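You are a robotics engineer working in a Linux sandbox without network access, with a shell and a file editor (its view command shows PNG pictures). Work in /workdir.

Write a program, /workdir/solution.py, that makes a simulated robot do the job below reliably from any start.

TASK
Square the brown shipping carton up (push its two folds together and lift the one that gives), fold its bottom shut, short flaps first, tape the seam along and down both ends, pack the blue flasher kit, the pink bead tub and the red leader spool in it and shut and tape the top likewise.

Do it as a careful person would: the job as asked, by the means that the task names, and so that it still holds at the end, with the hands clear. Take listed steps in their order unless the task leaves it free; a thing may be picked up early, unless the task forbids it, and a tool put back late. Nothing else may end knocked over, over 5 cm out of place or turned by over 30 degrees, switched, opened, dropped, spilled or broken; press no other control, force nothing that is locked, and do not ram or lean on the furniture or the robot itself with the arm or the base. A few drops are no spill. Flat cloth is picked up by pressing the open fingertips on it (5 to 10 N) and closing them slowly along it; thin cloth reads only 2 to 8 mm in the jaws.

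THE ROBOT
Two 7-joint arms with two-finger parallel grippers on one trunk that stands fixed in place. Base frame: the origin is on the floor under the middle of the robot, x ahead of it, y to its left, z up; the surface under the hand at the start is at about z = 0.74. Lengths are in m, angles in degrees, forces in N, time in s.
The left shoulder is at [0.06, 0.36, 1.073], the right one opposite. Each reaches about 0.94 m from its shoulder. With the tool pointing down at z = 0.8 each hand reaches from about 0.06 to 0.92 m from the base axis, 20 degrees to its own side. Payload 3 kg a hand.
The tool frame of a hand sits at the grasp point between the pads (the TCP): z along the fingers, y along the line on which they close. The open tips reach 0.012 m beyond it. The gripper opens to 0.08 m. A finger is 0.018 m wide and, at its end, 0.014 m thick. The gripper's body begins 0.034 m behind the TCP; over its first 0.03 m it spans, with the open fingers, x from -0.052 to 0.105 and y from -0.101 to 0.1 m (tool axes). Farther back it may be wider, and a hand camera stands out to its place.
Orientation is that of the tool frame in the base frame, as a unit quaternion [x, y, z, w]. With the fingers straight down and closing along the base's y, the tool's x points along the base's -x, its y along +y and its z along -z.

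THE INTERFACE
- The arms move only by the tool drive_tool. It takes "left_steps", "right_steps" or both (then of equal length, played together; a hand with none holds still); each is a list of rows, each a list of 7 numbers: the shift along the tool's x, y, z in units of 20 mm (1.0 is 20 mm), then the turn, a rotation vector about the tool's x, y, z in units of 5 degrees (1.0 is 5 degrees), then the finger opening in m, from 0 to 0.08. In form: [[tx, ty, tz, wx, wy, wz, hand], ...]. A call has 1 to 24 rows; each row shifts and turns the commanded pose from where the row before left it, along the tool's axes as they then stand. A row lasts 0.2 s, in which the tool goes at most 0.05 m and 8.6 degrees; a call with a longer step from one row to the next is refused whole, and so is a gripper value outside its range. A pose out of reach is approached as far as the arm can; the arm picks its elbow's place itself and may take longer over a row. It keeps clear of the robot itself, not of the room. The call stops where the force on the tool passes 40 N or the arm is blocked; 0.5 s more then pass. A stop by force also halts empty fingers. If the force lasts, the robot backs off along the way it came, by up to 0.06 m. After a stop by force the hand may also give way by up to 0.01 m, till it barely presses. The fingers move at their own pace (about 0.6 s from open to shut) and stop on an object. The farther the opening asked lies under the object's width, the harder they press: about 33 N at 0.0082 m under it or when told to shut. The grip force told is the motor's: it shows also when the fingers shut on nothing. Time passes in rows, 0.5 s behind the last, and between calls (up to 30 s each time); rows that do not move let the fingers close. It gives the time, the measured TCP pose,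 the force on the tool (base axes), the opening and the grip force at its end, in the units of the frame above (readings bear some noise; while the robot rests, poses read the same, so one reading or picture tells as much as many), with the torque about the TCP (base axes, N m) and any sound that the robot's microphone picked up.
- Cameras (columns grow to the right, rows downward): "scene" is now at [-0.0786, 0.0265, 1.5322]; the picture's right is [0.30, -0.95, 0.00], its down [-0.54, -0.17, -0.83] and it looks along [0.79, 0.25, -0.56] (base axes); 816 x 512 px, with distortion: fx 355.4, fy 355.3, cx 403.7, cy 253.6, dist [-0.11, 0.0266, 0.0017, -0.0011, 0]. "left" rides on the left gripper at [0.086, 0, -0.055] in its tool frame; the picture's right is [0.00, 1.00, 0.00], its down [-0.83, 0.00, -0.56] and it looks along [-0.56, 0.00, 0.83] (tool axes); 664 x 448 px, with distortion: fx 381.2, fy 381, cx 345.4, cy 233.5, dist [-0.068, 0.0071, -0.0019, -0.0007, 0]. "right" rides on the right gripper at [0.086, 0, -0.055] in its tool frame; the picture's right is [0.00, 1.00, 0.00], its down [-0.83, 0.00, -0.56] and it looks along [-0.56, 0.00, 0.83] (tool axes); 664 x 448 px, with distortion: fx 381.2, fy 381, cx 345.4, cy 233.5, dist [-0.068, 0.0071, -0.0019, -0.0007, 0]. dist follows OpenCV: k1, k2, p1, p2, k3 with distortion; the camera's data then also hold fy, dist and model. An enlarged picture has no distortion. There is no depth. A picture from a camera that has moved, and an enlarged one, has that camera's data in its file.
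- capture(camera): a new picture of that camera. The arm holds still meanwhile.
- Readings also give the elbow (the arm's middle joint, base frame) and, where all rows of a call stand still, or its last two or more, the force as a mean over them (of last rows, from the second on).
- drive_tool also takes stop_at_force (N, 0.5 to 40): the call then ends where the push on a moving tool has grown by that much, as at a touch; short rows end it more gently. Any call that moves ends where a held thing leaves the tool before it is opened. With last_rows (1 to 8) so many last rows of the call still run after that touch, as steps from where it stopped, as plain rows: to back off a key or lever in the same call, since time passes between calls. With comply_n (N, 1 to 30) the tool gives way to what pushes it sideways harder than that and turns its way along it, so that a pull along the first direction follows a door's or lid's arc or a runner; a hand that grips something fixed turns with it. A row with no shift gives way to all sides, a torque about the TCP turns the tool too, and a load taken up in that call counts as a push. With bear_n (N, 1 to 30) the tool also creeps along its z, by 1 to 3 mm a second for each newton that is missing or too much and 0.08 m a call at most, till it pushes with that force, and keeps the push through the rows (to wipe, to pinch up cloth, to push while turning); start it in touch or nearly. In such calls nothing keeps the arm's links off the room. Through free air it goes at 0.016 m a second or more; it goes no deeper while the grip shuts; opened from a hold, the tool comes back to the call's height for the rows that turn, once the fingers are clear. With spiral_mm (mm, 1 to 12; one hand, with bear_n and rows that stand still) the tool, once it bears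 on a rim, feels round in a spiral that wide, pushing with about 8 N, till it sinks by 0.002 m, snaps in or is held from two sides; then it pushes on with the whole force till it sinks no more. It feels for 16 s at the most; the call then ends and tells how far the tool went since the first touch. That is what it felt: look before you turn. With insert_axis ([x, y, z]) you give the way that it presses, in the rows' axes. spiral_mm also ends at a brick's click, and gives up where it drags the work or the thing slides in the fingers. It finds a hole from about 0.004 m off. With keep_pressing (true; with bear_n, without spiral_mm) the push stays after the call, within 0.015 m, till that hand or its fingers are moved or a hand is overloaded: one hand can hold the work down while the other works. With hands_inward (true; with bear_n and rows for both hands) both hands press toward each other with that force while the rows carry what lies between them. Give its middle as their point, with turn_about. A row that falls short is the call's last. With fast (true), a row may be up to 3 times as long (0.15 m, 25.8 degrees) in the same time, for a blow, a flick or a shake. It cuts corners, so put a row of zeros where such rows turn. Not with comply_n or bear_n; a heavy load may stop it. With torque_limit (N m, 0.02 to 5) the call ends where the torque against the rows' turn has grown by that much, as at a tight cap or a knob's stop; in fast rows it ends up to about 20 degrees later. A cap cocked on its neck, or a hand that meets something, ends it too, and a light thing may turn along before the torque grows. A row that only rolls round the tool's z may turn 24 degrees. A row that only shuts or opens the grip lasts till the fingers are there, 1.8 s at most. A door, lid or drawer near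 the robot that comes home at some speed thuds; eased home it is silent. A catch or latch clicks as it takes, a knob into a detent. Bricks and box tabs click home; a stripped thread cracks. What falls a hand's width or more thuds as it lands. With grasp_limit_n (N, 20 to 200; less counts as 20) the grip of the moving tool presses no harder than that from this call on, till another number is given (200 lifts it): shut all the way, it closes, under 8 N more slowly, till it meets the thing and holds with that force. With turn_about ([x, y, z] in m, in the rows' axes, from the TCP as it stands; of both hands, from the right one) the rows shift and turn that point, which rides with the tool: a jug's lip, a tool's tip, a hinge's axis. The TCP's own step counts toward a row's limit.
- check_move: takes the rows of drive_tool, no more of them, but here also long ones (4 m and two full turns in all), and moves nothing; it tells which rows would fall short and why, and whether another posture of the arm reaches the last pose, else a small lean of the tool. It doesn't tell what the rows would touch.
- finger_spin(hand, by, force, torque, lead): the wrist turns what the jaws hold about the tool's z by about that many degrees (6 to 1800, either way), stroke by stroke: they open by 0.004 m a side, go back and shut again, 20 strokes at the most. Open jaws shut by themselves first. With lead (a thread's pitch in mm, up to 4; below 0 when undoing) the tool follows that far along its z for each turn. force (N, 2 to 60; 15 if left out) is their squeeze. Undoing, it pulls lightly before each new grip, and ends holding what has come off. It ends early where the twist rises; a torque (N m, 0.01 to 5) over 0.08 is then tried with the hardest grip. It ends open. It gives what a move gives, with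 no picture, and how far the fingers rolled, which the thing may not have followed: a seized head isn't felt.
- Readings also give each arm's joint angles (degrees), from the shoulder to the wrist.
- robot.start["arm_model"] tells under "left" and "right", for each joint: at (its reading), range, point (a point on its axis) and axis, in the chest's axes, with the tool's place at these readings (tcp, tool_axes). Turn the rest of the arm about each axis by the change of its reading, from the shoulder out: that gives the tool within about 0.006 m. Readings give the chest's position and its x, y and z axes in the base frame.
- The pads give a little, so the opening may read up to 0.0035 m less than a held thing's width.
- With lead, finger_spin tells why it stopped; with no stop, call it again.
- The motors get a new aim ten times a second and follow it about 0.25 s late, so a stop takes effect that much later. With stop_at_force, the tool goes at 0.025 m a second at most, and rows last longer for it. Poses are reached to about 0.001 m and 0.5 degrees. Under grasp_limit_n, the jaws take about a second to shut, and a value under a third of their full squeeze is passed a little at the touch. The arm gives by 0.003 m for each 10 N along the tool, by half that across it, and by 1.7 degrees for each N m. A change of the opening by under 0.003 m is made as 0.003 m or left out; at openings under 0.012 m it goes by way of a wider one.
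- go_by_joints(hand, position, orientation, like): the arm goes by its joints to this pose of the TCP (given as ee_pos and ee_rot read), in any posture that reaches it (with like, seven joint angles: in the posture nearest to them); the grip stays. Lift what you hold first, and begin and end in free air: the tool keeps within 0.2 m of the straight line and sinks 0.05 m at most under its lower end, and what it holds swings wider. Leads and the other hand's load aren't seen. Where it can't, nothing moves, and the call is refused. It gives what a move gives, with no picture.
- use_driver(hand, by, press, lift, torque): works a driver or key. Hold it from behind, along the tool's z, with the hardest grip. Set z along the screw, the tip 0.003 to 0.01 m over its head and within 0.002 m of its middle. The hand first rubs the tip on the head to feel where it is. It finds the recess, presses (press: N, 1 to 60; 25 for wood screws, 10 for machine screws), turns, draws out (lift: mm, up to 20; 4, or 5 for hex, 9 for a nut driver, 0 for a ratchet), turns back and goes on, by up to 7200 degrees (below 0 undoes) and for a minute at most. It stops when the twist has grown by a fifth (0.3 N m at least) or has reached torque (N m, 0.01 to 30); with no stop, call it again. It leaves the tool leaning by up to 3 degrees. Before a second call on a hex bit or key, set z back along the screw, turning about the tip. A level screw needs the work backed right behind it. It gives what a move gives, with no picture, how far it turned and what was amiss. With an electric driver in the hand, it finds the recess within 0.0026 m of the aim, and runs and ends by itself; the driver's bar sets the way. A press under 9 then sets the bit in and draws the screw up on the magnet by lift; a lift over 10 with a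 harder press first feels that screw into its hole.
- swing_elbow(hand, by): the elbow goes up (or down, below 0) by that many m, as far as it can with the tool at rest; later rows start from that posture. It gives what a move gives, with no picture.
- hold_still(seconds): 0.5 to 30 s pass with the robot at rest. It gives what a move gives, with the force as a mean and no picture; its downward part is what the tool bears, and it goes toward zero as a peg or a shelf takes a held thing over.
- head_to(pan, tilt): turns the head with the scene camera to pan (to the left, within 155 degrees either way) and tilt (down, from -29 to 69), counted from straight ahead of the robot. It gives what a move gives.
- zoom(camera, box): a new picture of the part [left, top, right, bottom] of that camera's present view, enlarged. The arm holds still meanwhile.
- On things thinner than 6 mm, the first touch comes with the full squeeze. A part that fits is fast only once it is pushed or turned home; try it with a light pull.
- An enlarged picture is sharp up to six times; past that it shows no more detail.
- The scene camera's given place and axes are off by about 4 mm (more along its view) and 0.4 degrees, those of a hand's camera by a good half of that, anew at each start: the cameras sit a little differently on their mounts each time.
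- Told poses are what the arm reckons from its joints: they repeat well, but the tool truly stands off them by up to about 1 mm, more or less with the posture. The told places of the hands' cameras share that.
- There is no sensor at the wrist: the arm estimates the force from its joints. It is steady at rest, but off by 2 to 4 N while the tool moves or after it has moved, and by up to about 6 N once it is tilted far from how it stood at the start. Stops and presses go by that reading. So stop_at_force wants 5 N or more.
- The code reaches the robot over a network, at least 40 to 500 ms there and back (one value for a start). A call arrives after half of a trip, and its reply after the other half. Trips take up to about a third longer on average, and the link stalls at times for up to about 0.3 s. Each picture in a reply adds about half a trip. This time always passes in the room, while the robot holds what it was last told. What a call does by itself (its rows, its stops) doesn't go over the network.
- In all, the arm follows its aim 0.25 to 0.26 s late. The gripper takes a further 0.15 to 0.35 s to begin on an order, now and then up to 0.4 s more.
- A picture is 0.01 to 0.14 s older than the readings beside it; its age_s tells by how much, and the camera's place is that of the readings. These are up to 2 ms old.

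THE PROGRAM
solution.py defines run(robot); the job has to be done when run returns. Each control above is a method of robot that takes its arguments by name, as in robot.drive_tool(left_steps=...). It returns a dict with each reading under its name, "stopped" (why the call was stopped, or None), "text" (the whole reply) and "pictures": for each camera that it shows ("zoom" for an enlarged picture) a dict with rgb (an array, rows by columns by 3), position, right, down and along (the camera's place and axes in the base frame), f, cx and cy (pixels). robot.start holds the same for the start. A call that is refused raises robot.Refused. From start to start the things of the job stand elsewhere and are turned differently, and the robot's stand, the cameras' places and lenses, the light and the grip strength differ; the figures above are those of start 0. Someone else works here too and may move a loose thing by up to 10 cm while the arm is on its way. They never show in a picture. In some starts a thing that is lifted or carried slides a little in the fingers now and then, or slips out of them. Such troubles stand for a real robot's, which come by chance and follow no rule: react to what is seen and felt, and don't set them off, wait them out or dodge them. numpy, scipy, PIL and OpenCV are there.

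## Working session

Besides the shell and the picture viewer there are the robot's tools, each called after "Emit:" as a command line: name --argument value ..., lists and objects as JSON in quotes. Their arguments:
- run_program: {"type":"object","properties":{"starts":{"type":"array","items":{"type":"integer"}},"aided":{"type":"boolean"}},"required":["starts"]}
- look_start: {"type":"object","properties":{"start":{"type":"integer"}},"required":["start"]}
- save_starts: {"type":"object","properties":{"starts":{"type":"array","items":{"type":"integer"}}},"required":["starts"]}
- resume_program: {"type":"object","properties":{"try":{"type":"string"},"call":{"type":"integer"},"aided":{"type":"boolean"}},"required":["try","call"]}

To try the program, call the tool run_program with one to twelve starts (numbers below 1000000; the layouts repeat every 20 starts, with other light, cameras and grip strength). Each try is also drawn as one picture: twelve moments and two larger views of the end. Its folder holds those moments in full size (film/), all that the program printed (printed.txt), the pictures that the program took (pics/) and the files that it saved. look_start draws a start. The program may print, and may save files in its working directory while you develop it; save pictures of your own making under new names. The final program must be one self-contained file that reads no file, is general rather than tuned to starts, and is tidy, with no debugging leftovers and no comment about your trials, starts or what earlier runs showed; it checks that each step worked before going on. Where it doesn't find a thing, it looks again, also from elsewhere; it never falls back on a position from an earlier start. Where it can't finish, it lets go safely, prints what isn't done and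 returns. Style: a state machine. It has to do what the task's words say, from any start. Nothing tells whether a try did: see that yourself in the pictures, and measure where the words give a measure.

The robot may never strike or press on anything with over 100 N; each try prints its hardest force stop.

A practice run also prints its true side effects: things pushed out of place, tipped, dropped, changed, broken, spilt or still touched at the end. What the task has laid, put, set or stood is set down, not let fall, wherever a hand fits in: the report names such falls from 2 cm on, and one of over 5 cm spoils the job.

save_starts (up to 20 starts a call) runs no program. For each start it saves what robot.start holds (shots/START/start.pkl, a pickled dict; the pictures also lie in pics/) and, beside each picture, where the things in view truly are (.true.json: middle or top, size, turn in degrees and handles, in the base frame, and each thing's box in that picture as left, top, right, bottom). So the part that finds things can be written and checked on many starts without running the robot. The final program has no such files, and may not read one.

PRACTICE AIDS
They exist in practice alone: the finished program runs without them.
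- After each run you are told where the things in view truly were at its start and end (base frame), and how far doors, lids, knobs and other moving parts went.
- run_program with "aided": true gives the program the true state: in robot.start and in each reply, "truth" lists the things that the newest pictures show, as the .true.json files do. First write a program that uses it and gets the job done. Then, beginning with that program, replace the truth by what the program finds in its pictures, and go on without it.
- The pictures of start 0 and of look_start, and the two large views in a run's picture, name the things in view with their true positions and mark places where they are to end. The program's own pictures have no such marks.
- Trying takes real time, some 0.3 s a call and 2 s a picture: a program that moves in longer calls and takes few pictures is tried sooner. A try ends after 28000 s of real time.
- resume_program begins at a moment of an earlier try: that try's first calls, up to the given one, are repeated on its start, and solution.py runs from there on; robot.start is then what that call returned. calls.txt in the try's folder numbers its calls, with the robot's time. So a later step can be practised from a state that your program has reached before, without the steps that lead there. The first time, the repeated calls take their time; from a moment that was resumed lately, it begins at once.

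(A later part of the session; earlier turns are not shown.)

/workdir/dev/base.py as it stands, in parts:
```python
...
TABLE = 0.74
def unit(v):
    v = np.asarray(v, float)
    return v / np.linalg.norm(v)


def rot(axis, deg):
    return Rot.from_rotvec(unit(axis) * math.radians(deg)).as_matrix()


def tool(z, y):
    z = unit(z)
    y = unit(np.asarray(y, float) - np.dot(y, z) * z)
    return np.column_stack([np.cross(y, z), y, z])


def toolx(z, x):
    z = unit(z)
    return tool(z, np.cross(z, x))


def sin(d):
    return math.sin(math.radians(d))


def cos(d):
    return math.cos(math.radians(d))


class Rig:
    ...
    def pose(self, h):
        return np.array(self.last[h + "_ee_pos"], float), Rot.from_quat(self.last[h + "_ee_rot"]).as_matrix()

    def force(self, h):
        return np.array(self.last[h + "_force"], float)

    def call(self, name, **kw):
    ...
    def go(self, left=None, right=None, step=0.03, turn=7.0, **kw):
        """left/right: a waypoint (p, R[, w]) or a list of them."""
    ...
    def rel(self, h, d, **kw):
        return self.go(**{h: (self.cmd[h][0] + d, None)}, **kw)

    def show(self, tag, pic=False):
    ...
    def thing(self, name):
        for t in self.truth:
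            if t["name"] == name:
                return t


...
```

Emit:
run_program --starts '[0]' --aided true

```text
start 0: the program ran to its end; ended at 52 s after 32 calls; force stops 0; side effects: order box left is still touched; picture: runs/006_start0/film.png
truly, at the start (base frame, m): brown shipping carton middle [0.587, -0.047, 0.742], turned -85.0 degrees; blue flasher kit middle [0.748, 0.19, 0.755], turned 27.0 degrees; brown shipping carton inside top [0.543, -0.051, 0.818], turned -85.0 degrees; pink bead tub middle [0.622, 0.13, 0.757], turned -90.0 degrees; red leader spool middle [0.499, 0.186, 0.756], turned -101.0 degrees; brown shipping carton back wall middle [0.6, -0.196, 0.751], turned to 178.0 degrees (shut 90.0, open 0.0); brown shipping carton back bottom flap middle [0.512, -0.204, 0.751], turned to 0.0 degrees (shut 90.0, open 0.0); brown shipping carton back top flap middle [0.689, -0.189, 0.751], turned to 0.0 degrees (shut 90.0, open 0.0); brown shipping carton front bottom flap middle [0.499, -0.055, 0.742], turned to 0.0 degrees (shut 90.0, open 0.0); brown shipping carton left wall middle [0.584, -0.012, 0.748], turned to 2.0 degrees (shut 90.0, open 0.0); brown shipping carton left bottom flap middle [0.5, -0.019, 0.748], turned to 0.0 degrees (shut 90.0, open 0.0); brown shipping carton front top flap middle [0.676, -0.039, 0.742], turned to 0.0 degrees (shut 90.0, open 0.0); brown shipping carton left top flap middle [0.669, -0.005, 0.748], turned to 0.0 degrees (shut 90.0, open 0.0); red tape gun middle [0.625, -0.404, 0.769], turned 8.0 degrees; carton leaflet middle [0.955, -0.16, 0.873], turned -99.0 degrees
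truly, at the end (base frame, m): brown shipping carton middle [0.587, -0.038, 0.742], turned -85.0 degrees; blue flasher kit middle [0.748, 0.19, 0.755], turned 27.0 degrees; brown shipping carton inside top [0.542, -0.042, 0.818], turned -85.0 degrees; pink bead tub middle [0.622, 0.13, 0.757], turned -90.0 degrees; red leader spool middle [0.499, 0.186, 0.756], turned -101.0 degrees; brown shipping carton left wall middle [0.584, -0.003, 0.748], turned to 2.0 degrees (shut 90.0, open 0.0); brown shipping carton left top flap middle [0.668, 0.005, 0.748], turned to 0.0 degrees (shut 90.0, open 0.0); brown shipping carton left bottom flap middle [0.499, -0.01, 0.748], turned to 0.0 degrees (shut 90.0, open 0.0); brown shipping carton right wall middle [0.603, -0.222, 0.744], turned to 2.0 degrees (shut 90.0, open 0.0); brown shipping carton front top flap middle [0.675, -0.03, 0.742], turned to -0.0 degrees (shut 90.0, open 0.0); brown shipping carton front bottom flap middle [0.498, -0.045, 0.742], turned to -0.0 degrees (shut 90.0, open 0.0); brown shipping carton back wall middle [0.6, -0.187, 0.751], turned to 178.0 degrees (shut 90.0, open 0.0); brown shipping carton right bottom flap middle [0.518, -0.229, 0.744], turned to -0.0 degrees (shut 90.0, open 0.0); brown shipping carton right top flap middle [0.687, -0.215, 0.744], turned to -0.0 degrees (shut 90.0, open 0.0); brown shipping carton back bottom flap middle [0.511, -0.195, 0.751], turned to 0.0 degrees (shut 90.0, open 0.0); brown shipping carton back top flap middle [0.688, -0.179, 0.751], turned to 0.0 degrees (shut 90.0, open 0.0)
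truly, parts that move: brown shipping carton back wall turns from 90 (shut) to 0 (open) degrees: 178 at the start, 178 to 178 on the way, 178 at the end; brown shipping carton back bottom flap turns from 90 (shut) to 0 (open) degrees: 0 at the start, 0 to 0 on the way, 0 at the end; brown shipping carton back top flap turns from 90 (shut) to 0 (open) degrees: 0 at the start, 0 to 0 on the way, 0 at the end; brown shipping carton front bottom flap turns from 90 (shut) to 0 (open) degrees: 0 at the start, 0 to 0 on the way, -0 at the end; brown shipping carton left wall turns from 90 (shut) to 0 (open) degrees: 2 at the start, 2 to 2 on the way, 2 at the end; brown shipping carton left bottom flap turns from 90 (shut) to 0 (open) degrees: 0 at the start, 0 to 0 on the way, 0 at the end; brown shipping carton front top flap turns from 90 (shut) to 0 (open) degrees: 0 at the start, 0 to 0 on the way, -0 at the end; brown shipping carton left top flap turns from 90 (shut) to 0 (open) degrees: 0 at the start, 0 to 0 on the way, 0 at the end
4, 0.742] y-85 t0 bbf=0 btf=0 bw=178 fbf=0 ftf=0 lbf=0 ltf=0 lw=2
     L [0.1189 0.0003 0.0049] R [-0.2563  0.0002  0.002 ]
[17] a-0.254: FL [-0.4  2.   7.1] FR [-1.4 -1.9 -0.9] | C[0.587, -0.042, 0.742] y-85 t0 bbf=0 btf=0 bw=178 fbf=0 ftf=0 lbf=0 ltf=0 lw=2
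     L [0.1189 0.0003 0.0049] R [-0.2544 -0.0005  0.0012]
[18] a-0.252: FL [-0.4  2.1  7.1] FR [-0.4 -1.8  1.5] | C[0.587, -0.04, 0.742] y-85 t0 bbf=0 btf=0 bw=178 fbf=0 ftf=0 lbf=0 ltf=0 lw=2
     L [0.1189 0.0003 0.0049] R [-0.2521 -0.0001  0.0012]
[19] a-0.251: FL [-0.3  1.9  7. ] FR [-0.3 -1.8  0.4] | C[0.587, -0.039, 0.742] y-85 t0 bbf=0 btf=0 bw=178 fbf=0 ftf=0 lbf=0 ltf=0 lw=2
     L [0.1189 0.0003 0.0049] R [-0.2515 -0.0001  0.0013]
[20] a-0.25: FL [-0.3  2.1  7.2] FR [-0.4 -1.5 -1.3] | C[0.587, -0.038, 0.742] y-85 t0 bbf=0 btf=0 bw=178 fbf=0 ftf=0 lbf=0 ltf=0 lw=2
     L [0.1189 0.0003 0.0049] R [-0.2504 -0.0002  0.0015]
[21] arc5: FL [2.1 2.  5.8] FR [-1.  -3.7 -1.3] | C[0.587, -0.038, 0.742] y-85 t0 bbf=0 btf=0 bw=178 fbf=0 ftf=0 lbf=0 ltf=0 lw=2
     L [0.1186 0.0013 0.005 ] R [-0.2502  0.0001  0.0095]
[22] arc10: FL [2.2 2.  5.6] FR [ 1.5 -0.1 -0.8] | C[0.587, -0.037, 0.742] y-85 t0 bbf=0 btf=0 bw=178 fbf=-0 ftf=0 lbf=0 ltf=0 lw=2
     L [0.1187 0.0013 0.005 ] R [-0.2484 -0.0002  0.0222]
[24] arc20: FL [2.3 2.  5.6] FR [-2.1  0.3 -0.4] | C[0.587, -0.037, 0.742] y-85 t0 bbf=0 btf=0 bw=178 fbf=-0 ftf=-0 lbf=0 ltf=0 lw=2
     L [0.1187 0.0013 0.005 ] R [-0.2408 -0.0003  0.0477]
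[25] arc30: FL [2.3 1.8 5.4] FR [ 0.5 -0.2 -0.8] | C[0.587, -0.037, 0.742] y-85 t0 bbf=0 btf=0 bw=178 fbf=-0 ftf=-0 lbf=0 ltf=0 lw=2
     L [0.1187 0.0013 0.005 ] R [-0.2299 -0.0004  0.0712]
[26] arc45: FL [1.7 2.  6.2] FR [ 0.4  0.  -1.1] | C[0.587, -0.037, 0.742] y-85 t0 bbf=0 btf=0 bw=178 fbf=-0 ftf=-0 lbf=0 ltf=0 lw=2
     L [0.1187 0.0013 0.005 ] R [-0.2068 -0.0004  0.1028]
[27] arc60: FL [2.1 1.5 5.6] FR [ 0.7 -1.3 -2.4] | C[0.587, -0.038, 0.742] y-85 t0 bbf=0 btf=0 bw=178 fbf=-0 ftf=-0 lbf=0 ltf=0 lw=2
     L [0.1187 0.0013 0.005 ] R [-0.1756  0.0001  0.1262]
[29] arc70: FL [2.4 1.6 5.3] FR [-2.1 -2.1 -0.2] | C[0.587, -0.038, 0.742] y-85 t0 bbf=0 btf=0 bw=178 fbf=-0 ftf=-0 lbf=0 ltf=0 lw=2
     L [0.1187 0.0013 0.005 ] R [-0.1518  0.0002  0.1378]
[30] released: FL [1.7 2.8 6.4] FR [-1.4  1.7 -0.5] | C[0.587, -0.038, 0.742] y-85 t0 bbf=0 btf=0 bw=178 fbf=-0 ftf=-0 lbf=0 ltf=0 lw=2
[32] later: FL [1.9 2.1 5.9] FR [-1.6  1.3 -0.3] | C[0.587, -0.038, 0.742] y-85 t0 bbf=0 btf=0 bw=178 fbf=-0 ftf=-0 lbf=0 ltf=0 lw=2
```

```bash
cd /workdir; cut -c1-150 runs/006_start0/printed.txt | head -40
```

```text
[3] above: FL [0.3 2.  0.1] FR [-0.9 -0.3 -0.8] | C[0.587, -0.047, 0.742] y-85 t0 bbf=0 btf=0 bw=178 fbf=0 ftf=0 lbf=0 ltf=0 lw=2
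     L [ 0.1185 -0.0001  0.1505] R [-0.2724 -0.0002  0.1501]
[5] z0.005: FL [2.2 1.2 0.1] FR [-0.8  0.6  2.2] | C[0.587, -0.047, 0.742] y-85 t0 bbf=0 btf=0 bw=178 fbf=0 ftf=0 lbf=0 ltf=0 lw=2
     L [0.1188 0.0005 0.0049] R [-0.2716  0.0008  0.0062]
[6] z0.003: FL [0.8 1.5 4.4] FR [-1.5  2.3  4.1] | C[0.587, -0.047, 0.742] y-85 t0 bbf=0 btf=0 bw=178 fbf=0 ftf=0 lbf=0 ltf=0 lw=2
     L [0.1189 0.0003 0.0049] R [-0.2709  0.0008  0.0056]
[7] z0.002: FL [-0.1  1.7  6.7] FR [-2.6  0.   3.3] | C[0.587, -0.047, 0.742] y-85 t0 bbf=0 btf=0 bw=178 fbf=0 ftf=0 lbf=0 ltf=0 lw=2
     L [0.1189 0.0003 0.0049] R [-0.2718  0.0001  0.0031]
[8] z0.001: FL [-1.2  2.3  9.3] FR [-2.1  0.3  2.5] | C[0.587, -0.047, 0.742] y-85 t0 bbf=0 btf=0 bw=178 fbf=0 ftf=0 lbf=0 ltf=0 lw=2
     L [0.1189 0.0003 0.0049] R [-0.2715  0.0002  0.0021]
  off: left [ 0.0003 -0.0001  0.0049] 0.3 [8.3, 38.9, 18.1, 121.7, 8.4, 14.0, -71.0]
[9] z0: FL [-1.8  2.4 11.3] FR [-2.2  1.4  3.8] | C[0.587, -0.047, 0.742] y-85 t0 bbf=0 btf=0 bw=178 fbf=0 ftf=0 lbf=0 ltf=0 lw=2
     L [0.1189 0.0003 0.0049] R [-0.2715  0.0003  0.0019]
  off: left [ 0.0003 -0.0001  0.0059] 0.2 [8.3, 38.9, 18.0, 121.7, 8.4, 14.0, -71.0]
[10] z-0.001: FL [-2.8  2.7 13.6] FR [-0.3  1.   2.7] | C[0.587, -0.047, 0.742] y-85 t0 bbf=0 btf=0 bw=178 fbf=0 ftf=0 lbf=0 ltf=0 lw=2
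     L [0.1189 0.0003 0.0049] R [-0.272   0.0001  0.0004]
  off: left [ 0.0003 -0.0001  0.0069] 0.2 [8.3, 38.9, 18.0, 121.7, 8.4, 14.0, -71.0]
[11] z-0.002: FL [-3.4  3.  15.5] FR [-1.6 -0.4  6.5] | C[0.587, -0.047, 0.742] y-85 t0 bbf=0 btf=0 bw=178 fbf=0 ftf=0 lbf=0 ltf=0 lw=2
     L [0.1189 0.0003 0.0049] R [-0.272   0.0001  0.0004]
  off: left [ 0.0003 -0.0001  0.0079] 0.2 [8.3, 38.9, 18.0, 121.7, 8.4, 14.0, -70.9]
[12] z-0.003: FL [-4.   3.3 17.8] FR [-2.3 -0.4  8.7] | C[0.587, -0.047, 0.742] y-85 t0 bbf=0 btf=0 bw=178 fbf=0 ftf=0 lbf=0 ltf=0 lw=2
     L [0.1189 0.0003 0.0049] R [-0.272   0.0001  0.0004]
[14] a-0.26: FL [-0.1  1.7  6.7] FR [-0.8 -0.8  0.1] | C[0.587, -0.047, 0.742] y-85 t0 bbf=0 btf=0 bw=178 fbf=0 ftf=0 lbf=0 ltf=0 lw=2
     L [0.1189 0.0003 0.0049] R [-0.2602 -0.0005  0.0017]
[15] a-0.258: FL [-0.3  1.9  6.8] FR [-0.5 -1.1 -1.5] | C[0.587, -0.046, 0.742] y-85 t0 bbf=0 btf=0 bw=178 fbf=0 ftf=0 lbf=0 ltf=0 lw=2
     L [0.1189 0.0003 0.0049] R [-0.2584 -0.      0.0021]
[16] a-0.256: FL [-0.3  1.7  6.8] FR [-0.1 -1.4 -1.4] | C[0.587, -0.044, 0.742] y-85 t0 bbf=0 btf=0 bw=178 fbf=0 ftf=0 lbf=0 ltf=0 lw=2
     L [0.1189 0.0003 0.0049] R [-0.2563  0.0002  0.002 ]
[17] a-0.254: FL [-0.4  2.   7.1] FR [-1.4 -1.9 -0.9] | C[0.587, -0.042, 0.742] y-85 t0 bbf=0 btf=0 bw=178 fbf=0 ftf=0 lbf=0 ltf=0 lw=2
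     L [0.1189 0.0003 0.0049] R [-0.2544 -0.0005  0.0012]
[18] a-0.252: FL [-0.4  2.1  7.1] FR [-0.4 -1.8  1.5] | C[0.587, -0.04, 0.742] y-85 t0 bbf=0 btf=0 bw=178 fbf=0 ftf=0 lbf=0 ltf=0 lw=2
     L [0.1189 0.0003 0.0049] R [-0.2521 -0.0001  0.0012]
[19] a-0.251: FL [-0.3  1.9  7. ] FR [-0.3 -1.8  0.4] | C[0.587, -0.039, 0.742] y-85 t0 bbf=0 btf=0 bw=178 fbf=0 ftf=0 lbf=0 ltf=0 lw=2
     L [0.1189 0.0003 0.0049] R [-0.2515 -0.0001  0.0013]
[20] a-0.25: FL [-0.3  2.1  7.2] FR [-0.4 -1.5 -1.3] | C[0.587, -0.038, 0.742] y-85 t0 bbf=0 btf=0 bw=178 fbf=0 ftf=0 lbf=0 ltf=0 lw=2
     L [0.1189 0.0003 0.0049] R [-0.2504 -0.0002  0.0015]
[21] arc5: FL [2.1 2.  5.8] FR [-1.  -3.7 -1.3] | C[0.587, -0.038, 0.742] y-85 t0 bbf=0 btf=0 bw=178 fbf=0 ftf=0 lbf=0 ltf=0 lw=2
     L [0.1186 0.0013 0.005 ] R [-0.2502  0.0001  0.0095]
[22] arc10: FL [2.2 2.  5.6] FR [ 1.5 -0.1 -0.8] | C[0.587, -0.037, 0.742] y-85 t0 bbf=0 btf=0 bw=178 fbf=-0 ftf=0 lbf=0 ltf=0 lw=2
     L [0.1187 0.0013 0.005 ] R [-0.2484 -0.0002  0.0222]
```

```bash
cd /workdir; cat > dev/e1.py <<'E'

def run(robot):
    g = Rig(robot)
    c = g.thing('brown shipping carton')
    O = np.array([*c['centre'][:2], TABLE]); u = -rot(Z, c['yaw'])@X; w = np.cross(u, Z)
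    g.call('head_to', pan=-6, tilt=48)
    RL = toolx(-Z, u)
    RR = toolx(-Z, -u)
    tipL = np.array([-0.009,0,0.012])
    def L(a, z): return (O + a*u + z*Z - RL@tipL, RL, 0.0)
    def R(a, z): return (O + a*u + z*Z - RR@tipL, RR, 0.0)
    def st(tag, pic=False):
        g.show(tag,pic)
        print('     L', np.array([u,w,Z])@(g.pose('left')[0]+RL@tipL-O), 'R', np.array([u,w,Z])@(g.pose('right')[0]+RR@tipL-O))
    g.go(left=L(0.119,0.15), right=R(-0.272,0.15))
    st('above', True)
    g.go(left=L(0.119,0.01), right=R(-0.272,0.01))
    g.go(left=L(0.119,0.000), right=R(-0.272,0.001),step=0.004)
    for a in (-0.252,-0.250,-0.248,-0.247,-0.246,-0.245,-0.244):
        g.go(right=R(a,0.001), step=0.003); st(f'a{a}')
        if g.force('right')@u < -10: break
    p0 = g.cmd['right'][0]
    def arc(a): return (p0 + 0.15*(cos(2)-cos(a))*u + 0.15*(sin(a)-sin(2))*Z, RR)
    a0=2
    for a in (5,10,20,30,45):
        g.go(right=[arc(b) for b in np.linspace(a0,a,5)[1:]]); a0=a
        st(f'arc{a}', a in (20,45))
    g.go(right=[arc(b) for b in np.linspace(45,20,8)[1:]])
    st('back20')
    g.rel('right', -0.05*u)
    g.show('released')
    g.call('hold_still', seconds=10)
    g.show('later', True)
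E
cat dev/base.py dev/e1.py > solution.py
```

```text
(no output)
```

Emit:
run_program --starts '[0]' --aided true

```text
start 0: the program ran to its end; ended at 43 s after 23 calls; force stops 0; side effects: none; picture: runs/007_start0/film.png
truly, at the start (base frame, m): brown shipping carton middle [0.587, -0.047, 0.742], turned -85.0 degrees; blue flasher kit middle [0.748, 0.19, 0.755], turned 27.0 degrees; brown shipping carton inside top [0.543, -0.051, 0.818], turned -85.0 degrees; pink bead tub middle [0.622, 0.13, 0.757], turned -90.0 degrees; red leader spool middle [0.499, 0.186, 0.756], turned -101.0 degrees; brown shipping carton back wall middle [0.6, -0.196, 0.751], turned to 178.0 degrees (shut 90.0, open 0.0); brown shipping carton back bottom flap middle [0.512, -0.204, 0.751], turned to 0.0 degrees (shut 90.0, open 0.0); brown shipping carton back top flap middle [0.689, -0.189, 0.751], turned to 0.0 degrees (shut 90.0, open 0.0); brown shipping carton front bottom flap middle [0.499, -0.055, 0.742], turned to 0.0 degrees (shut 90.0, open 0.0); brown shipping carton left wall middle [0.584, -0.012, 0.748], turned to 2.0 degrees (shut 90.0, open 0.0); brown shipping carton left bottom flap middle [0.5, -0.019, 0.748], turned to 0.0 degrees (shut 90.0, open 0.0); brown shipping carton front top flap middle [0.676, -0.039, 0.742], turned to 0.0 degrees (shut 90.0, open 0.0); brown shipping carton left top flap middle [0.669, -0.005, 0.748], turned to 0.0 degrees (shut 90.0, open 0.0); red tape gun middle [0.625, -0.404, 0.769], turned 8.0 degrees; carton leaflet middle [0.955, -0.16, 0.873], turned -99.0 degrees
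truly, at the end (base frame, m): brown shipping carton middle [0.586, -0.039, 0.742], turned -85.0 degrees; blue flasher kit middle [0.748, 0.19, 0.755], turned 27.0 degrees; brown shipping carton inside top [0.541, -0.043, 0.818], turned -85.0 degrees; pink bead tub middle [0.622, 0.13, 0.757], turned -90.0 degrees; red leader spool middle [0.499, 0.186, 0.756], turned -101.0 degrees; red tape gun middle [0.625, -0.412, 0.769], turned 6.0 degrees; brown shipping carton left wall middle [0.582, -0.001, 0.764], turned to 14.3 degrees (shut 90.0, open 0.0); brown shipping carton left top flap middle [0.667, 0.006, 0.764], turned to 0.0 degrees (shut 90.0, open 0.0); brown shipping carton left bottom flap middle [0.498, -0.009, 0.764], turned to 0.0 degrees (shut 90.0, open 0.0); brown shipping carton right wall middle [0.602, -0.222, 0.76], turned to 14.3 degrees (shut 90.0, open 0.0); brown shipping carton front top flap middle [0.674, -0.031, 0.742], turned to -0.0 degrees (shut 90.0, open 0.0); brown shipping carton front bottom flap middle [0.497, -0.047, 0.742], turned to 0.0 degrees (shut 90.0, open 0.0); brown shipping carton right bottom flap middle [0.518, -0.229, 0.76], turned to -0.0 degrees (shut 90.0, open 0.0); brown shipping carton right top flap middle [0.687, -0.214, 0.76], turned to -0.0 degrees (shut 90.0, open 0.0); brown shipping carton back wall middle [0.599, -0.184, 0.783], turned to 165.7 degrees (shut 90.0, open 0.0); brown shipping carton back bottom flap middle [0.51, -0.192, 0.783], turned to 0.0 degrees (shut 90.0, open 0.0)
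truly, parts that move: brown shipping carton back wall turns from 90 (shut) to 0 (open) degrees: 178 at the start, 136.4 to 178 on the way, 165.7 at the end; brown shipping carton back bottom flap turns from 90 (shut) to 0 (open) degrees: 0 at the start, 0 to 0 on the way, 0 at the end; brown shipping carton back top flap turns from 90 (shut) to 0 (open) degrees: 0 at the start, 0 to 0 on the way, 0 at the end; brown shipping carton front bottom flap turns from 90 (shut) to 0 (open) degrees: 0 at the start, 0 to 0 on the way, 0 at the end; brown shipping carton left wall turns from 90 (shut) to 0 (open) degrees: 2 at the start, 2 to 43.7 on the way, 14.3 at the end; brown shipping carton left bottom flap turns from 90 (shut) to 0 (open) degrees: 0 at the start, 0 to 0 on the way, 0 at the end; brown shipping carton front top flap turns from 90 (shut) to 0 (open) degrees: 0 at the start, 0 to 0 on the way, -0 at the end; brown shipping carton left top flap turns from 90 (shut) to 0 (open) degrees: 0 at the start, 0 to 0 on the way, 0 at the end
9  0.      0.0005]
[10] a-0.246: FL [0.7 6.4 2.8] FR [ 1.7 -5.6 -1.2] | C[0.586, -0.036, 0.742] y-85 t0 bbf=0 btf=0 bw=178 fbf=0 ftf=0 lbf=0 ltf=0 lw=2
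     L [0.1209 0.0007 0.0004] R [-0.2482  0.0004  0.0004]
[11] a-0.245: FL [0.7 7.5 3. ] FR [ 0.9 -7.1 -0.8] | C[0.586, -0.035, 0.742] y-85 t0 bbf=0 btf=0 bw=178 fbf=0 ftf=0 lbf=0 ltf=0 lw=2
     L [0.1214 0.0009 0.0004] R [-0.2477 -0.0004  0.0005]
[12] a-0.244: FL [0.7 8.4 3. ] FR [ 0.1 -8.7 -2.4] | C[0.586, -0.035, 0.742] y-85 t0 bbf=0 btf=0 bw=178 fbf=0 ftf=0 lbf=0 ltf=0 lw=2
     L [0.1219 0.0009 0.0007] R [-0.2472  0.0006  0.0005]
[13] arc5: FL [0.5 8.4 2.7] FR [ 0.5 -7.8  0.1] | C[0.585, -0.034, 0.743] y-85 t1 bbf=0 btf=0 bw=178 fbf=-0 ftf=-0 lbf=0 ltf=0 lw=2
     L [0.1222 0.0009 0.0007] R [-0.2469 -0.0005  0.0087]
  off: right [ 0.0001 -0.004  -0.0007] 0.3 [3.8, 31.5, 2.0, 125.1, -3.2, 23.5, -86.4]
[14] arc10: FL [0.5 9.4 3.1] FR [ 0.  -9.9 -0.4] | C[0.585, -0.034, 0.746] y-85 t2 bbf=0 btf=0 bw=178 fbf=-0 ftf=-0 lbf=0 ltf=0 lw=2
     L [0.1226 0.0013 0.0005] R [-0.2459 -0.0002  0.0211]
  off: right [ 0.0006 -0.0044  0.0003] 0.2 [4.1, 27.8, 2.5, 125.9, -3.1, 26.2, -85.8]
[16] arc20: FL [ 0.3 11.8  3.2] FR [ 0.1 -9.7  1. ] | C[0.586, -0.033, 0.742] y-85 t0 bbf=0 btf=0 bw=163 fbf=0 ftf=-0 lbf=0 ltf=0 lw=17 rbf=-0
     L [0.1238 0.0013 0.0004] R [-0.2395  0.0002  0.0474]
  off: right [ 0.0011 -0.0055  0.0018] 0.3 [4.7, 24.5, 3.0, 126.3, -3.0, 29.1, -84.8]
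[17] arc30: FL [ 0.1 11.9  3.3] FR [ -0.4 -11.7   2.8] | C[0.586, -0.034, 0.742] y-85 t0 bbf=0 btf=0 bw=153 fbf=0 ftf=-0 lbf=0 ltf=0 lw=27 rbf=-0
     L [0.1239 0.0012 0.0004] R [-0.2296  0.0006  0.0726]
  off: right [ 0.0015 -0.0055  0.0044] 0.4 [6.2, 20.4, 4.0, 126.3, -2.9, 33.1, -82.5]
[19] arc45: FL [ 0.4 12.2  3. ] FR [  0.7 -14.6   8.6] | C[0.586, -0.034, 0.742] y-85 t0 bbf=0 btf=0 bw=136 fbf=0 ftf=-0 lbf=0 ltf=0 lw=44 rbf=-0
     L [0.1241 0.0011 0.0004] R [-0.2058  0.001   0.1062]
  off: right [ 0.0008 -0.004   0.0012] 0.3 [5.5, 27.8, 1.2, 125.8, -1.6, 26.4, -86.9]
[20] back20: FL [ 0.1 11.6  3.5] FR [  0.6 -10.4   3.3] | C[0.586, -0.034, 0.742] y-85 t0 bbf=0 btf=0 bw=162 fbf=0 ftf=-0 lbf=0 ltf=0 lw=18 rbf=-0
     L [0.1236 0.0012 0.0004] R [-0.2391  0.0005  0.0483]
[21] released: FL [1.2 1.5 1.3] FR [-2.5  1.6 -0.3] | C[0.586, -0.039, 0.742] y-85 t0 bbf=0 btf=0 bw=166 fbf=0 ftf=-0 lbf=0 ltf=0 lw=14 rbf=-0
[23] later: FL [0.5 0.2 1.3] FR [-1.9  1.1 -0.5] | C[0.586, -0.039, 0.742] y-85 t0 bbf=0 btf=0 bw=166 fbf=0 ftf=-0 lbf=0 ltf=0 lw=14 rbf=-0
```

```bash
cd /workdir; cat > dev/kin.py <<'E'
import pickle, sys
sys.path.insert(0,'/workdir/dev')
from base import *
S=pickle.load(open('/workdir/shots/0/start.pkl','rb'))
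CH=np.array([0,0,1.0731])
def rodr(a,t):
    K=np.array([[0,-a[2],a[1]],[a[2],0,-a[0]],[-a[1],a[0],0]])
    return np.eye(3)+math.sin(t)*K+(1-math.cos(t))*K@K
class Arm:
    def __init__(s,h):
        m=S['arm_model'][h]; s.at=np.array(m['at']); s.rng=np.array(m['range']); s.pt=np.array(m['point'])+CH
        s.ax=np.array([unit(a) for a in m['axis']]); s.tcp=np.array(m['tcp'])+CH; s.R0=np.array(m['tool_axes']).T
    def fk(s,q):
        R=np.eye(3);t=np.zeros(3);P=[];A=[]
        for i in range(7):
            P.append(R@s.pt[i]+t);A.append(R@s.ax[i])
            r=rodr(s.ax[i],math.radians(q[i]-s.at[i]))
            t=t+R@(s.pt[i]-r@s.pt[i]);R=R@r
        return R@s.tcp+t,R@s.R0,np.array(P),np.array(A)
    def ik(s,p,R,q0,it=60,centre=0.05):
        q=np.array(q0,float); mid=s.rng.mean(1); half=(s.rng[:,1]-s.rng[:,0])/2
        for k in range(it):
            x,Rx,P,A=s.fk(q)
            e=np.r_[p-x,0.3*Rot.from_matrix(R@Rx.T).as_rotvec()]
            J=np.vstack([np.cross(A,x-P).T,0.3*A.T])
            Ji=J.T@np.linalg.inv(J@J.T+1e-4*np.eye(6))
            g=-((q-mid)/half)**5*centre*10 if k<it-6 else np.zeros(7)
            d=Ji@e+(np.eye(7)-Ji@J)@g
            n=np.abs(d).max()
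            if n>0.3:d*=0.3/n
            q=np.clip(q+np.degrees(d),s.rng[:,0],s.rng[:,1])
        x,Rx,P,A=s.fk(q)
        return q,np.linalg.norm(p-x),np.degrees(Rot.from_matrix(R@Rx.T).magnitude()),P
    def follow(s,poses,q0,verbose=True,n=6):
        q=np.array(q0,float);out=[]
        for p,R,*_ in poses:
            x,Rx,_,_=s.fk(q); rv=Rot.from_matrix(R@Rx.T).as_rotvec(); worst=999
            for k in range(1,n+1):
                q,e,a,P=s.ik(x+(p-x)*k/n,Rot.from_rotvec(rv*k/n).as_matrix()@Rx,q,it=14)
                worst=min(worst,np.minimum(q-s.rng[:,0],s.rng[:,1]-q).min())
            if verbose: print(np.round(p,3),np.round(q).astype(int),'err %.4f %.1f margin %.0f'%(e,a,worst),'elbow',np.round(P[3],2),'wrist',np.round(P[5],2))
            out.append((q,e,a,worst))
        return out
LA,RA=Arm('left'),Arm('right')
E
python3 - <<'E'
import sys; sys.path.insert(0,'/workdir/dev')
from kin import *
print(RA.fk([47.4, -26.4, -40.7, 136.8, 44.2, 61.7, -102.3])[0], Rot.from_matrix(RA.fk([47.4, -26.4, -40.7, 136.8, 44.2, 61.7, -102.3])[1]).as_quat())
for cx in (0.40,0.55):
 for sgn in (-1,1):
  for tilt in (0,20):
    print('box x',cx,'x_tool sign',sgn,'tilt',tilt)
    G=toolx(-Z*cos(tilt)+X*sin(tilt),sgn*X)  # tool in gun frame
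    gp=np.array([-0.04,-0.0175,0]); roller=np.array([0.1415,-0.0505,0])
    poses=[(np.array([cx+0.03,-0.4,0.769]),rot(Z,10)@G),(np.array([cx,-0.35,1.0]),rot(Z,10)@G)]
    a=Y;t=np.cross(Z,a)
    def gun(s,z,lean):
        xg=-(Z*cos(lean)+t*sin(lean)); Rg=np.column_stack([xg,np.cross(-a,xg),-a])
        return np.array([cx,-0.03,0.74+z])+s*t+Rg@(gp-roller),Rg@G
    poses+=[gun(-0.122,0.2,-10),gun(-0.122,0.06,-10),gun(0,0.19,0),gun(0.122,0.19,45),gun(0.122,0.05,45),gun(0.15,0.05,20)]
    RA.follow(poses,RA.at)
E
```

```text
[ 0.5005 -0.2069  1.1605] [-0.6229  0.6279  0.3286  0.3314]
box x 0.4 x_tool sign -1 tilt 0
[ 0.43  -0.4    0.769] [ -1  17  -3 158   9   5 -23] err 0.0000 0.0 margin 16 elbow [ 0.23 -0.37  1.35] wrist [ 0.34 -0.38  0.98]
[ 0.4  -0.35  1.  ] [ 12 -33 -11 161  -7  51  -3] err 0.0000 0.0 margin 10 elbow [-0.04 -0.4   1.38] wrist [ 0.31 -0.36  1.21]
[ 0.586 -0.03   1.113] [ 24  10  -9 122 101  80  57] err 0.0000 0.0 margin 28 elbow [ 0.19 -0.32  1.37] wrist [ 0.52 -0.24  1.17]
[ 0.586 -0.03   0.973] [ 10  26   5 120 101  80  43] err 0.0000 0.0 margin 52 elbow [ 0.27 -0.32  1.32] wrist [ 0.54 -0.24  1.05]
[ 0.433 -0.03   1.112] [ 10 -12  11 149 107  78  42] err 0.0000 0.0 margin 25 elbow [ 0.07 -0.34  1.4 ] wrist [ 0.37 -0.24  1.18]
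[ 0.173 -0.03   1.082] [ 74 -60 -16 174 137  35 -22] err 0.0851 7.9 margin 0 elbow [ 0.02 -0.59  1.3 ] wrist [ 0.15 -0.23  1.22]
[ 0.173 -0.03   0.942] [118 -58 -98 174 122  39 -75] err 0.0106 1.0 margin 0 elbow [ 0.26 -0.56  1.23] wrist [ 0.22 -0.24  1.02]
[ 0.219 -0.03   0.972] [110 -61 -88 172 119  30 -40] err 0.0000 0.0 margin 1 elbow [ 0.23 -0.59  1.23] wrist [ 0.25 -0.24  1.05]
box x 0.4 x_tool sign -1 tilt 20
[ 0.43  -0.4    0.769] [-42  28  33 165  15 -29 -38] err 0.0000 0.0 margin 4 elbow [ 0.25 -0.47  1.32] wrist [ 0.29 -0.37  0.94]
[ 0.4  -0.35  1.  ] [ -68  -28   49  148 -132  -33  117] err 0.0369 9.4 margin 0 elbow [ 0.08 -0.24  1.38] wrist [ 0.38 -0.43  1.21]
[ 0.586 -0.03   1.113] [-102  -99   71  126 -164  139  119] err 0.1147 19.2 margin 0 elbow [ 0.2  -0.07  1.05] wrist [ 0.51 -0.27  1.19]
[ 0.586 -0.03   0.973] [ -95  -99   87  128 -164  135  104] err 0.1289 23.6 margin 0 elbow [ 0.17 -0.05  1.03] wrist [ 0.5  -0.25  1.07]
[ 0.433 -0.03   1.112] [ -77  -99   76  156 -164  141  114] err 0.1071 24.9 margin 0 elbow [ 0.07 -0.03  1.04] wrist [ 0.35 -0.28  1.15]
[ 0.173 -0.03   1.082] [  52  -99   78  174 -164   49   83] err 0.2479 72.6 margin 0 elbow [-0.2  -0.56  1.04] wrist [-0.07 -0.2   1.12]
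[ 0.173 -0.03   0.942] [  35  -41   58  174 -164   52  -10] err 0.1022 19.7 margin 0 elbow [-0.12 -0.4   1.34] wrist [ 0.06 -0.15  1.1 ]
[ 0.219 -0.03   0.972] [  21  -99  126  174 -164   73   91] err 0.1174 13.7 margin 0 elbow [-0.25 -0.41  0.98] wrist [ 0.07 -0.18  0.96]
box x 0.4 x_tool sign 1 tilt 0
[ 0.43  -0.4    0.769] [ 67  37 -56 151  79  31 109] err 0.0000 0.0 margin 2 elbow [ 0.21 -0.18  1.3 ] wrist [ 0.39 -0.32  0.98]
[ 0.4  -0.35  1.  ] [ 106   85 -114  154   66   96  119] err 0.0000 0.7 margin 0 elbow [ 0.04 -0.04  1.13] wrist [ 0.34 -0.28  1.21]
[ 0.586 -0.03   1.113] [ 63  17 -52 125 112  93 119] err 0.0084 117.6 margin 0 elbow [ 0.18 -0.27  1.36] wrist [ 0.51 -0.25  1.15]
[ 0.586 -0.03   0.973] [ -1  27  17 120  98  76 119] err 0.0015 103.1 margin 0 elbow [ 0.27 -0.34  1.32] wrist [ 0.54 -0.24  1.05]
[ 0.433 -0.03   1.112] [-15 -14  34 149 109  83 119] err 0.0033 104.0 margin 0 elbow [ 0.06 -0.31  1.4 ] wrist [ 0.37 -0.24  1.17]
[ 0.173 -0.03   1.082] [106 -77 -66 172 158  13  93] err 0.0000 0.0 margin 0 elbow [ 0.22 -0.63  1.18] wrist [ 0.23 -0.24  1.15]
[ 0.173 -0.03   0.942] [ 114  -82 -108  170  127   18   83] err 0.0000 0.0 margin 1 elbow [ 0.26 -0.62  1.09] wrist [ 0.24 -0.24  1.  ]
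[ 0.219 -0.03   0.972] [ 111  -92 -103  163  141    5   96] err 0.0000 0.0 margin 5 elbow [ 0.25 -0.63  1.04] wrist [ 0.3  -0.24  1.01]
box x 0.4 x_tool sign 1 tilt 20
[ 0.43  -0.4    0.769] [ 19  21 -16 147 134  10  42] err 0.0000 0.0 margin 17 elbow [ 0.24 -0.32  1.34] wrist [ 0.41 -0.34  0.99]
[ 0.4  -0.35  1.  ] [-56 -77  61 168  76  72 119] err 0.0000 2.1 margin 0 elbow [-0.05 -0.07  1.18] wrist [ 0.28 -0.3   1.18]
[ 0.586 -0.03   1.113] [-94 -29 100 120 103  96 119] err 0.0103 128.4 margin 0 elbow [ 0.15 -0.2   1.34] wrist [ 0.52 -0.23  1.21]
[ 0.586 -0.03   0.973] [-120  -28  133  119   99   82  119] err 0.0022 116.4 margin 0 elbow [ 0.21 -0.22  1.33] wrist [ 0.53 -0.21  1.1 ]
[ 0.433 -0.03   1.112] [-106   24  138  146   81   41  119] err 0.0049 118.4 margin 0 elbow [ 0.09 -0.44  1.39] wrist [ 0.36 -0.21  1.22]
[ 0.173 -0.03   1.082] [-99  55 164 172 164  13 119] err 0.0117 16.3 margin 0 elbow [ 0.05 -0.57  1.32] wrist [ 0.15 -0.21  1.21]
[ 0.173 -0.03   0.942] [-64  66  82 174 164  36  66] err 0.0333 3.1 margin 0 elbow [ 0.26 -0.59  1.19] wrist [ 0.22 -0.24  1.02]
[ 0.219 -0.03   0.972] [-68  59  99 167 164  16 105] err 0.0009 1.9 margin 0 elbow [ 0.24 -0.57  1.25] wrist [ 0.27 -0.22  1.09]
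box x 0.55 x_tool sign -1 tilt 0
[ 0.58  -0.4    0.769] [ -1  29  -3 131   4  20 -17] err 0.0000 0.0 margin 40 elbow [ 0.29 -0.37  1.31] wrist [ 0.49 -0.39  0.98]
[ 0.55 -0.35  1.  ] [  5  -5  -4 135   0  49  -9] err 0.0000 0.0 margin 37 elbow [ 0.12 -0.36  1.39] wrist [ 0.46 -0.35  1.21]
[ 0.736 -0.03   1.113] [ 4 34 10 88 92 77 68] err 0.0000 0.0 margin 51 elbow [ 0.3  -0.33  1.29] wrist [ 0.66 -0.24  1.16]
[ 0.736 -0.03   0.973] [-5 49 23 86 85 71 57] err 0.0000 0.0 margin 50 elbow [ 0.35 -0.35  1.22] wrist [ 0.67 -0.24  1.03]
[ 0.583 -0.03   1.112] [-24  13  41 122  95  72  46] err 0.0000 0.0 margin 52 elbow [ 0.2  -0.36  1.37] wrist [ 0.52 -0.24  1.17]
[ 0.323 -0.03   1.082] [  3 -30  27 167 119  82  -4] err 0.0000 0.0 margin 7 elbow [-0.04 -0.33  1.38] wrist [ 0.27 -0.24  1.15]
[ 0.323 -0.03   0.942] [ 15   4  12 162 116  83 -33] err 0.0000 0.0 margin 7 elbow [ 0.16 -0.32  1.38] wrist [ 0.31 -0.24  1.03]
[ 0.369 -0.03   0.972] [ 10   2  14 157 112  81  -1] err 0.0000 0.0 margin 12 elbow [ 0.15 -0.32  1.39] wrist [ 0.34 -0.24  1.06]
box x 0.55 x_tool sign -1 tilt 20
[ 0.58  -0.4    0.769] [-20  32  16 140  14 -11 -32] err 0.0000 0.0 margin 22 elbow [ 0.29 -0.42  1.3 ] wrist [ 0.43 -0.38  0.94]
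[ 0.55 -0.35  1.  ] [ -9 -11  11 149  13  22 -19] err 0.0000 0.0 margin 24 elbow [ 0.08 -0.35  1.4 ] wrist [ 0.4  -0.35  1.17]
[ 0.736 -0.03   1.113] [ 2 33 15 83 68 69 81] err 0.0000 0.0 margin 38 elbow [ 0.3  -0.33  1.3 ] wrist [ 0.66 -0.22  1.21]
[ 0.736 -0.03   0.973] [ 8 43  8 85 75 68 68] err 0.0000 0.0 margin 40 elbow [ 0.33 -0.31  1.25] wrist [ 0.67 -0.21  1.09]
[ 0.583 -0.03   1.112] [  7   5  12 120  83  63  60] err 0.0000 0.0 margin 54 elbow [ 0.17 -0.33  1.38] wrist [ 0.51 -0.21  1.22]
[ 0.323 -0.03   1.082] [ 33 -37  12 166 126  42  -1] err 0.0000 0.0 margin 8 elbow [-0.05 -0.41  1.37] wrist [ 0.22 -0.19  1.19]
[ 0.323 -0.03   0.942] [ 53  -9 -14 167 138  57 -33] err 0.0000 0.0 margin 7 elbow [ 0.09 -0.35  1.4 ] wrist [ 0.26 -0.2   1.07]
[ 0.369 -0.03   0.972] [ 60 -11 -26 158 116  50   6] err 0.0000 0.0 margin 9 elbow [ 0.1  -0.37  1.4 ] wrist [ 0.31 -0.19  1.11]
box x 0.55 x_tool sign 1 tilt 0
[ 0.58  -0.4    0.769] [ 63  62 -64 124  79  54 118] err 0.0000 0.0 margin 1 elbow [ 0.26 -0.13  1.19] wrist [ 0.53 -0.33  0.98]
[ 0.55 -0.35  1.  ] [  84   79 -105  129   72   94  119] err 0.0000 4.4 margin 0 elbow [ 0.17 -0.06  1.15] wrist [ 0.49 -0.29  1.21]
[ 0.736 -0.03   1.113] [ 27  35 -21  92 111  91 119] err 0.0103 126.6 margin 0 elbow [ 0.29 -0.28  1.29] wrist [ 0.65 -0.25  1.14]
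[ 0.736 -0.03   0.973] [ -1  47  17  86  88  74 119] err 0.0023 117.9 margin 0 elbow [ 0.35 -0.34  1.23] wrist [ 0.67 -0.24  1.04]
[ 0.583 -0.03   1.112] [-18  13  35 122  96  73 119] err 0.0034 106.7 margin 0 elbow [ 0.2  -0.36  1.37] wrist [ 0.52 -0.24  1.17]
[ 0.323 -0.03   1.082] [ 45 -27 -15 166 112  65 119] err 0.0005 49.7 margin 0 elbow [ 0.02 -0.43  1.39] wrist [ 0.27 -0.24  1.15]
[ 0.323 -0.03   0.942] [114 -80 -98 158  94  12 119] err 0.0001 8.7 margin 0 elbow [ 0.26 -0.61  1.12] wrist [ 0.33 -0.24  1.03]
[ 0.369 -0.03   0.972] [115 -66 -93 155  90  23 119] err 0.0006 48.2 margin 0 elbow [ 0.26 -0.59  1.2 ] wrist [ 0.36 -0.24  1.06]
box x 0.55 x_tool sign 1 tilt 20
[ 0.58  -0.4    0.769] [ 19  32 -14 129  94   8  85] err 0.0000 0.0 margin 34 elbow [ 0.29 -0.3   1.3 ] wrist [ 0.5  -0.32  0.97]
[ 0.55 -0.35  1.  ] [  98   64 -103  142   81   66  119] err 0.0000 0.5 margin 0 elbow [ 0.1  -0.08  1.23] wrist [ 0.43 -0.29  1.18]
[ 0.736 -0.03   1.113] [ 45  41 -47  86 104  96 119] err 0.0122 137.0 margin 0 elbow [ 0.28 -0.23  1.28] wrist [ 0.66 -0.24  1.19]
[ 0.736 -0.03   0.973] [ 27  43 -19  84  89  78 119] err 0.0029 128.3 margin 0 elbow [ 0.32 -0.26  1.25] wrist [ 0.67 -0.21  1.09]
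[ 0.583 -0.03   1.112] [ 40   6 -23 120  85  65 119] err 0.0045 119.8 margin 0 elbow [ 0.16 -0.31  1.38] wrist [ 0.51 -0.21  1.22]
[ 0.323 -0.03   1.082] [103 -56 -61 154 160   6 103] err 0.0000 0.0 margin 0 elbow [ 0.18 -0.58  1.28] wrist [ 0.32 -0.22  1.21]
[ 0.323 -0.03   0.942] [117 -62 -94 157 149  19  87] err 0.0000 0.0 margin 5 elbow [ 0.26 -0.58  1.21] wrist [ 0.34 -0.23  1.05]
[ 0.369 -0.03   0.972] [121 -69 -91 143 156  -2 105] err 0.0000 0.0 margin 8 elbow [ 0.28 -0.57  1.19] wrist [ 0.42 -0.22  1.09]
```

```bash
cd /workdir; cat > dev/sq.py <<'E'

def square1(g):
    c = g.thing('brown shipping carton')
    O = np.array([*c['centre'][:2], TABLE]); u = -rot(Z, c['yaw'])@X; w = np.cross(u, Z)
    g.call('head_to', pan=-6, tilt=48)
    RR = toolx(-Z, -u)
    tip = np.array([-0.009,0,0.012]); heel=np.array([0.009,0,0.012])
    def L(a, z, t=0):
        R = toolx(-Z*cos(t)-u*sin(t), u)
        return (O + (a+0.018)*u + z*Z - R@heel, R, 0.04)
    def R(a, z): return (O + a*u + z*Z - RR@tip, RR, 0.04)
    def st(tag, pic=False):
        g.show(tag,pic)
        print('     L', np.array([u,w,Z])@(g.pose('left')[0]+g.pose('left')[1]@tip-O), 'R', np.array([u,w,Z])@(g.pose('right')[0]+g.pose('right')[1]@tip-O))
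    g.go(left=[L(0.119,0.15),L(0.119,0.01)], right=[R(-0.272,0.15),R(-0.272,0.01)])
    g.go(left=L(0.119,0.000), right=R(-0.272,0.001),step=0.004)
    g.go(left=L(0.107,0.0),right=R(-0.257,0.001), step=0.003); st('sq',True)
    def arc(a):
        e=min(a/45,1)*0.003
        return R(-0.257 + (0.15+e)*(-cos(a))+0.15*cos(2), 0.001+(0.15+e)*sin(a)-0.15*sin(2))
    def left(a):
        return L(0.107,0,np.clip(a-40,0,18))
    a0=2
    for a in (12,25,40,55,68):
        bs=np.linspace(a0,a,7)[1:]
        g.go(right=[arc(b) for b in bs], left=[left(b) for b in bs]); a0=a
        st(f'arc{a}', a in (25,68))
    g.go(right=[arc(b) for b in np.linspace(68,32,8)[1:]])
    st('back')
    g.rel('right', -0.01*u+0.06*Z)
    st('released')
    return O,u,w

def nest(O,u,w,th,press,push=0,t=30,gap=0.03):
    zt=-Z*cos(t)+u*sin(t); R=tool(zt,u); m=R[:,1]
    top=0.0015+0.15*sin(th)+0.002
    P=O-0.11*u+0.0015*Z
    s=-u*cos(th)+Z*sin(th); n=-u*sin(th)-Z*cos(th)
    zl=top-gap*sin(t)
    k=(zl-0.0015-0.002*n[2])/sin(th)
    Lw=P+k*s+0.002*n
    return (Lw-0.012*zt+m*gap/2-press*s-push*n,R,gap)

def run(robot):
    g = Rig(robot)
    O,u,w=square1(g)
    th=g.thing('brown shipping carton left wall')['now']
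    c=g.thing('brown shipping carton'); O=np.array([*c['centre'][:2], TABLE])
    p,R,_=nest(O,u,w,th,0,-0.02)
    g.go(right=[(p+0.05*Z-0.01*u,R,0.03),(p+0.012*Z-0.01*u,R)])
    g.show('pre',True)
    g.go(right=[nest(O,u,w,b,-0.002) for b in np.linspace(th,68,8)])
    g.show('n68')
    g.go(right=nest(O,u,w,68,0.004)); g.show('press',True)
    g.rel('left',0.12*Z+0.08*u); g.show('left gone')
    for tgt in (90,105,115,125):
        g.go(right=[nest(O,u,w,b,0.004) for b in np.linspace(th if tgt>90 else 68,tgt,8)[1:]])
        g.show(f'n{tgt}')
        g.go(right=[nest(O,u,w,b,-0.004) for b in np.linspace(tgt,tgt-35,8)])
        g.show('rel',tgt==125)
        th=tgt-35
E
cat dev/base.py dev/sq.py > solution.py
```

```text
(no output)
```

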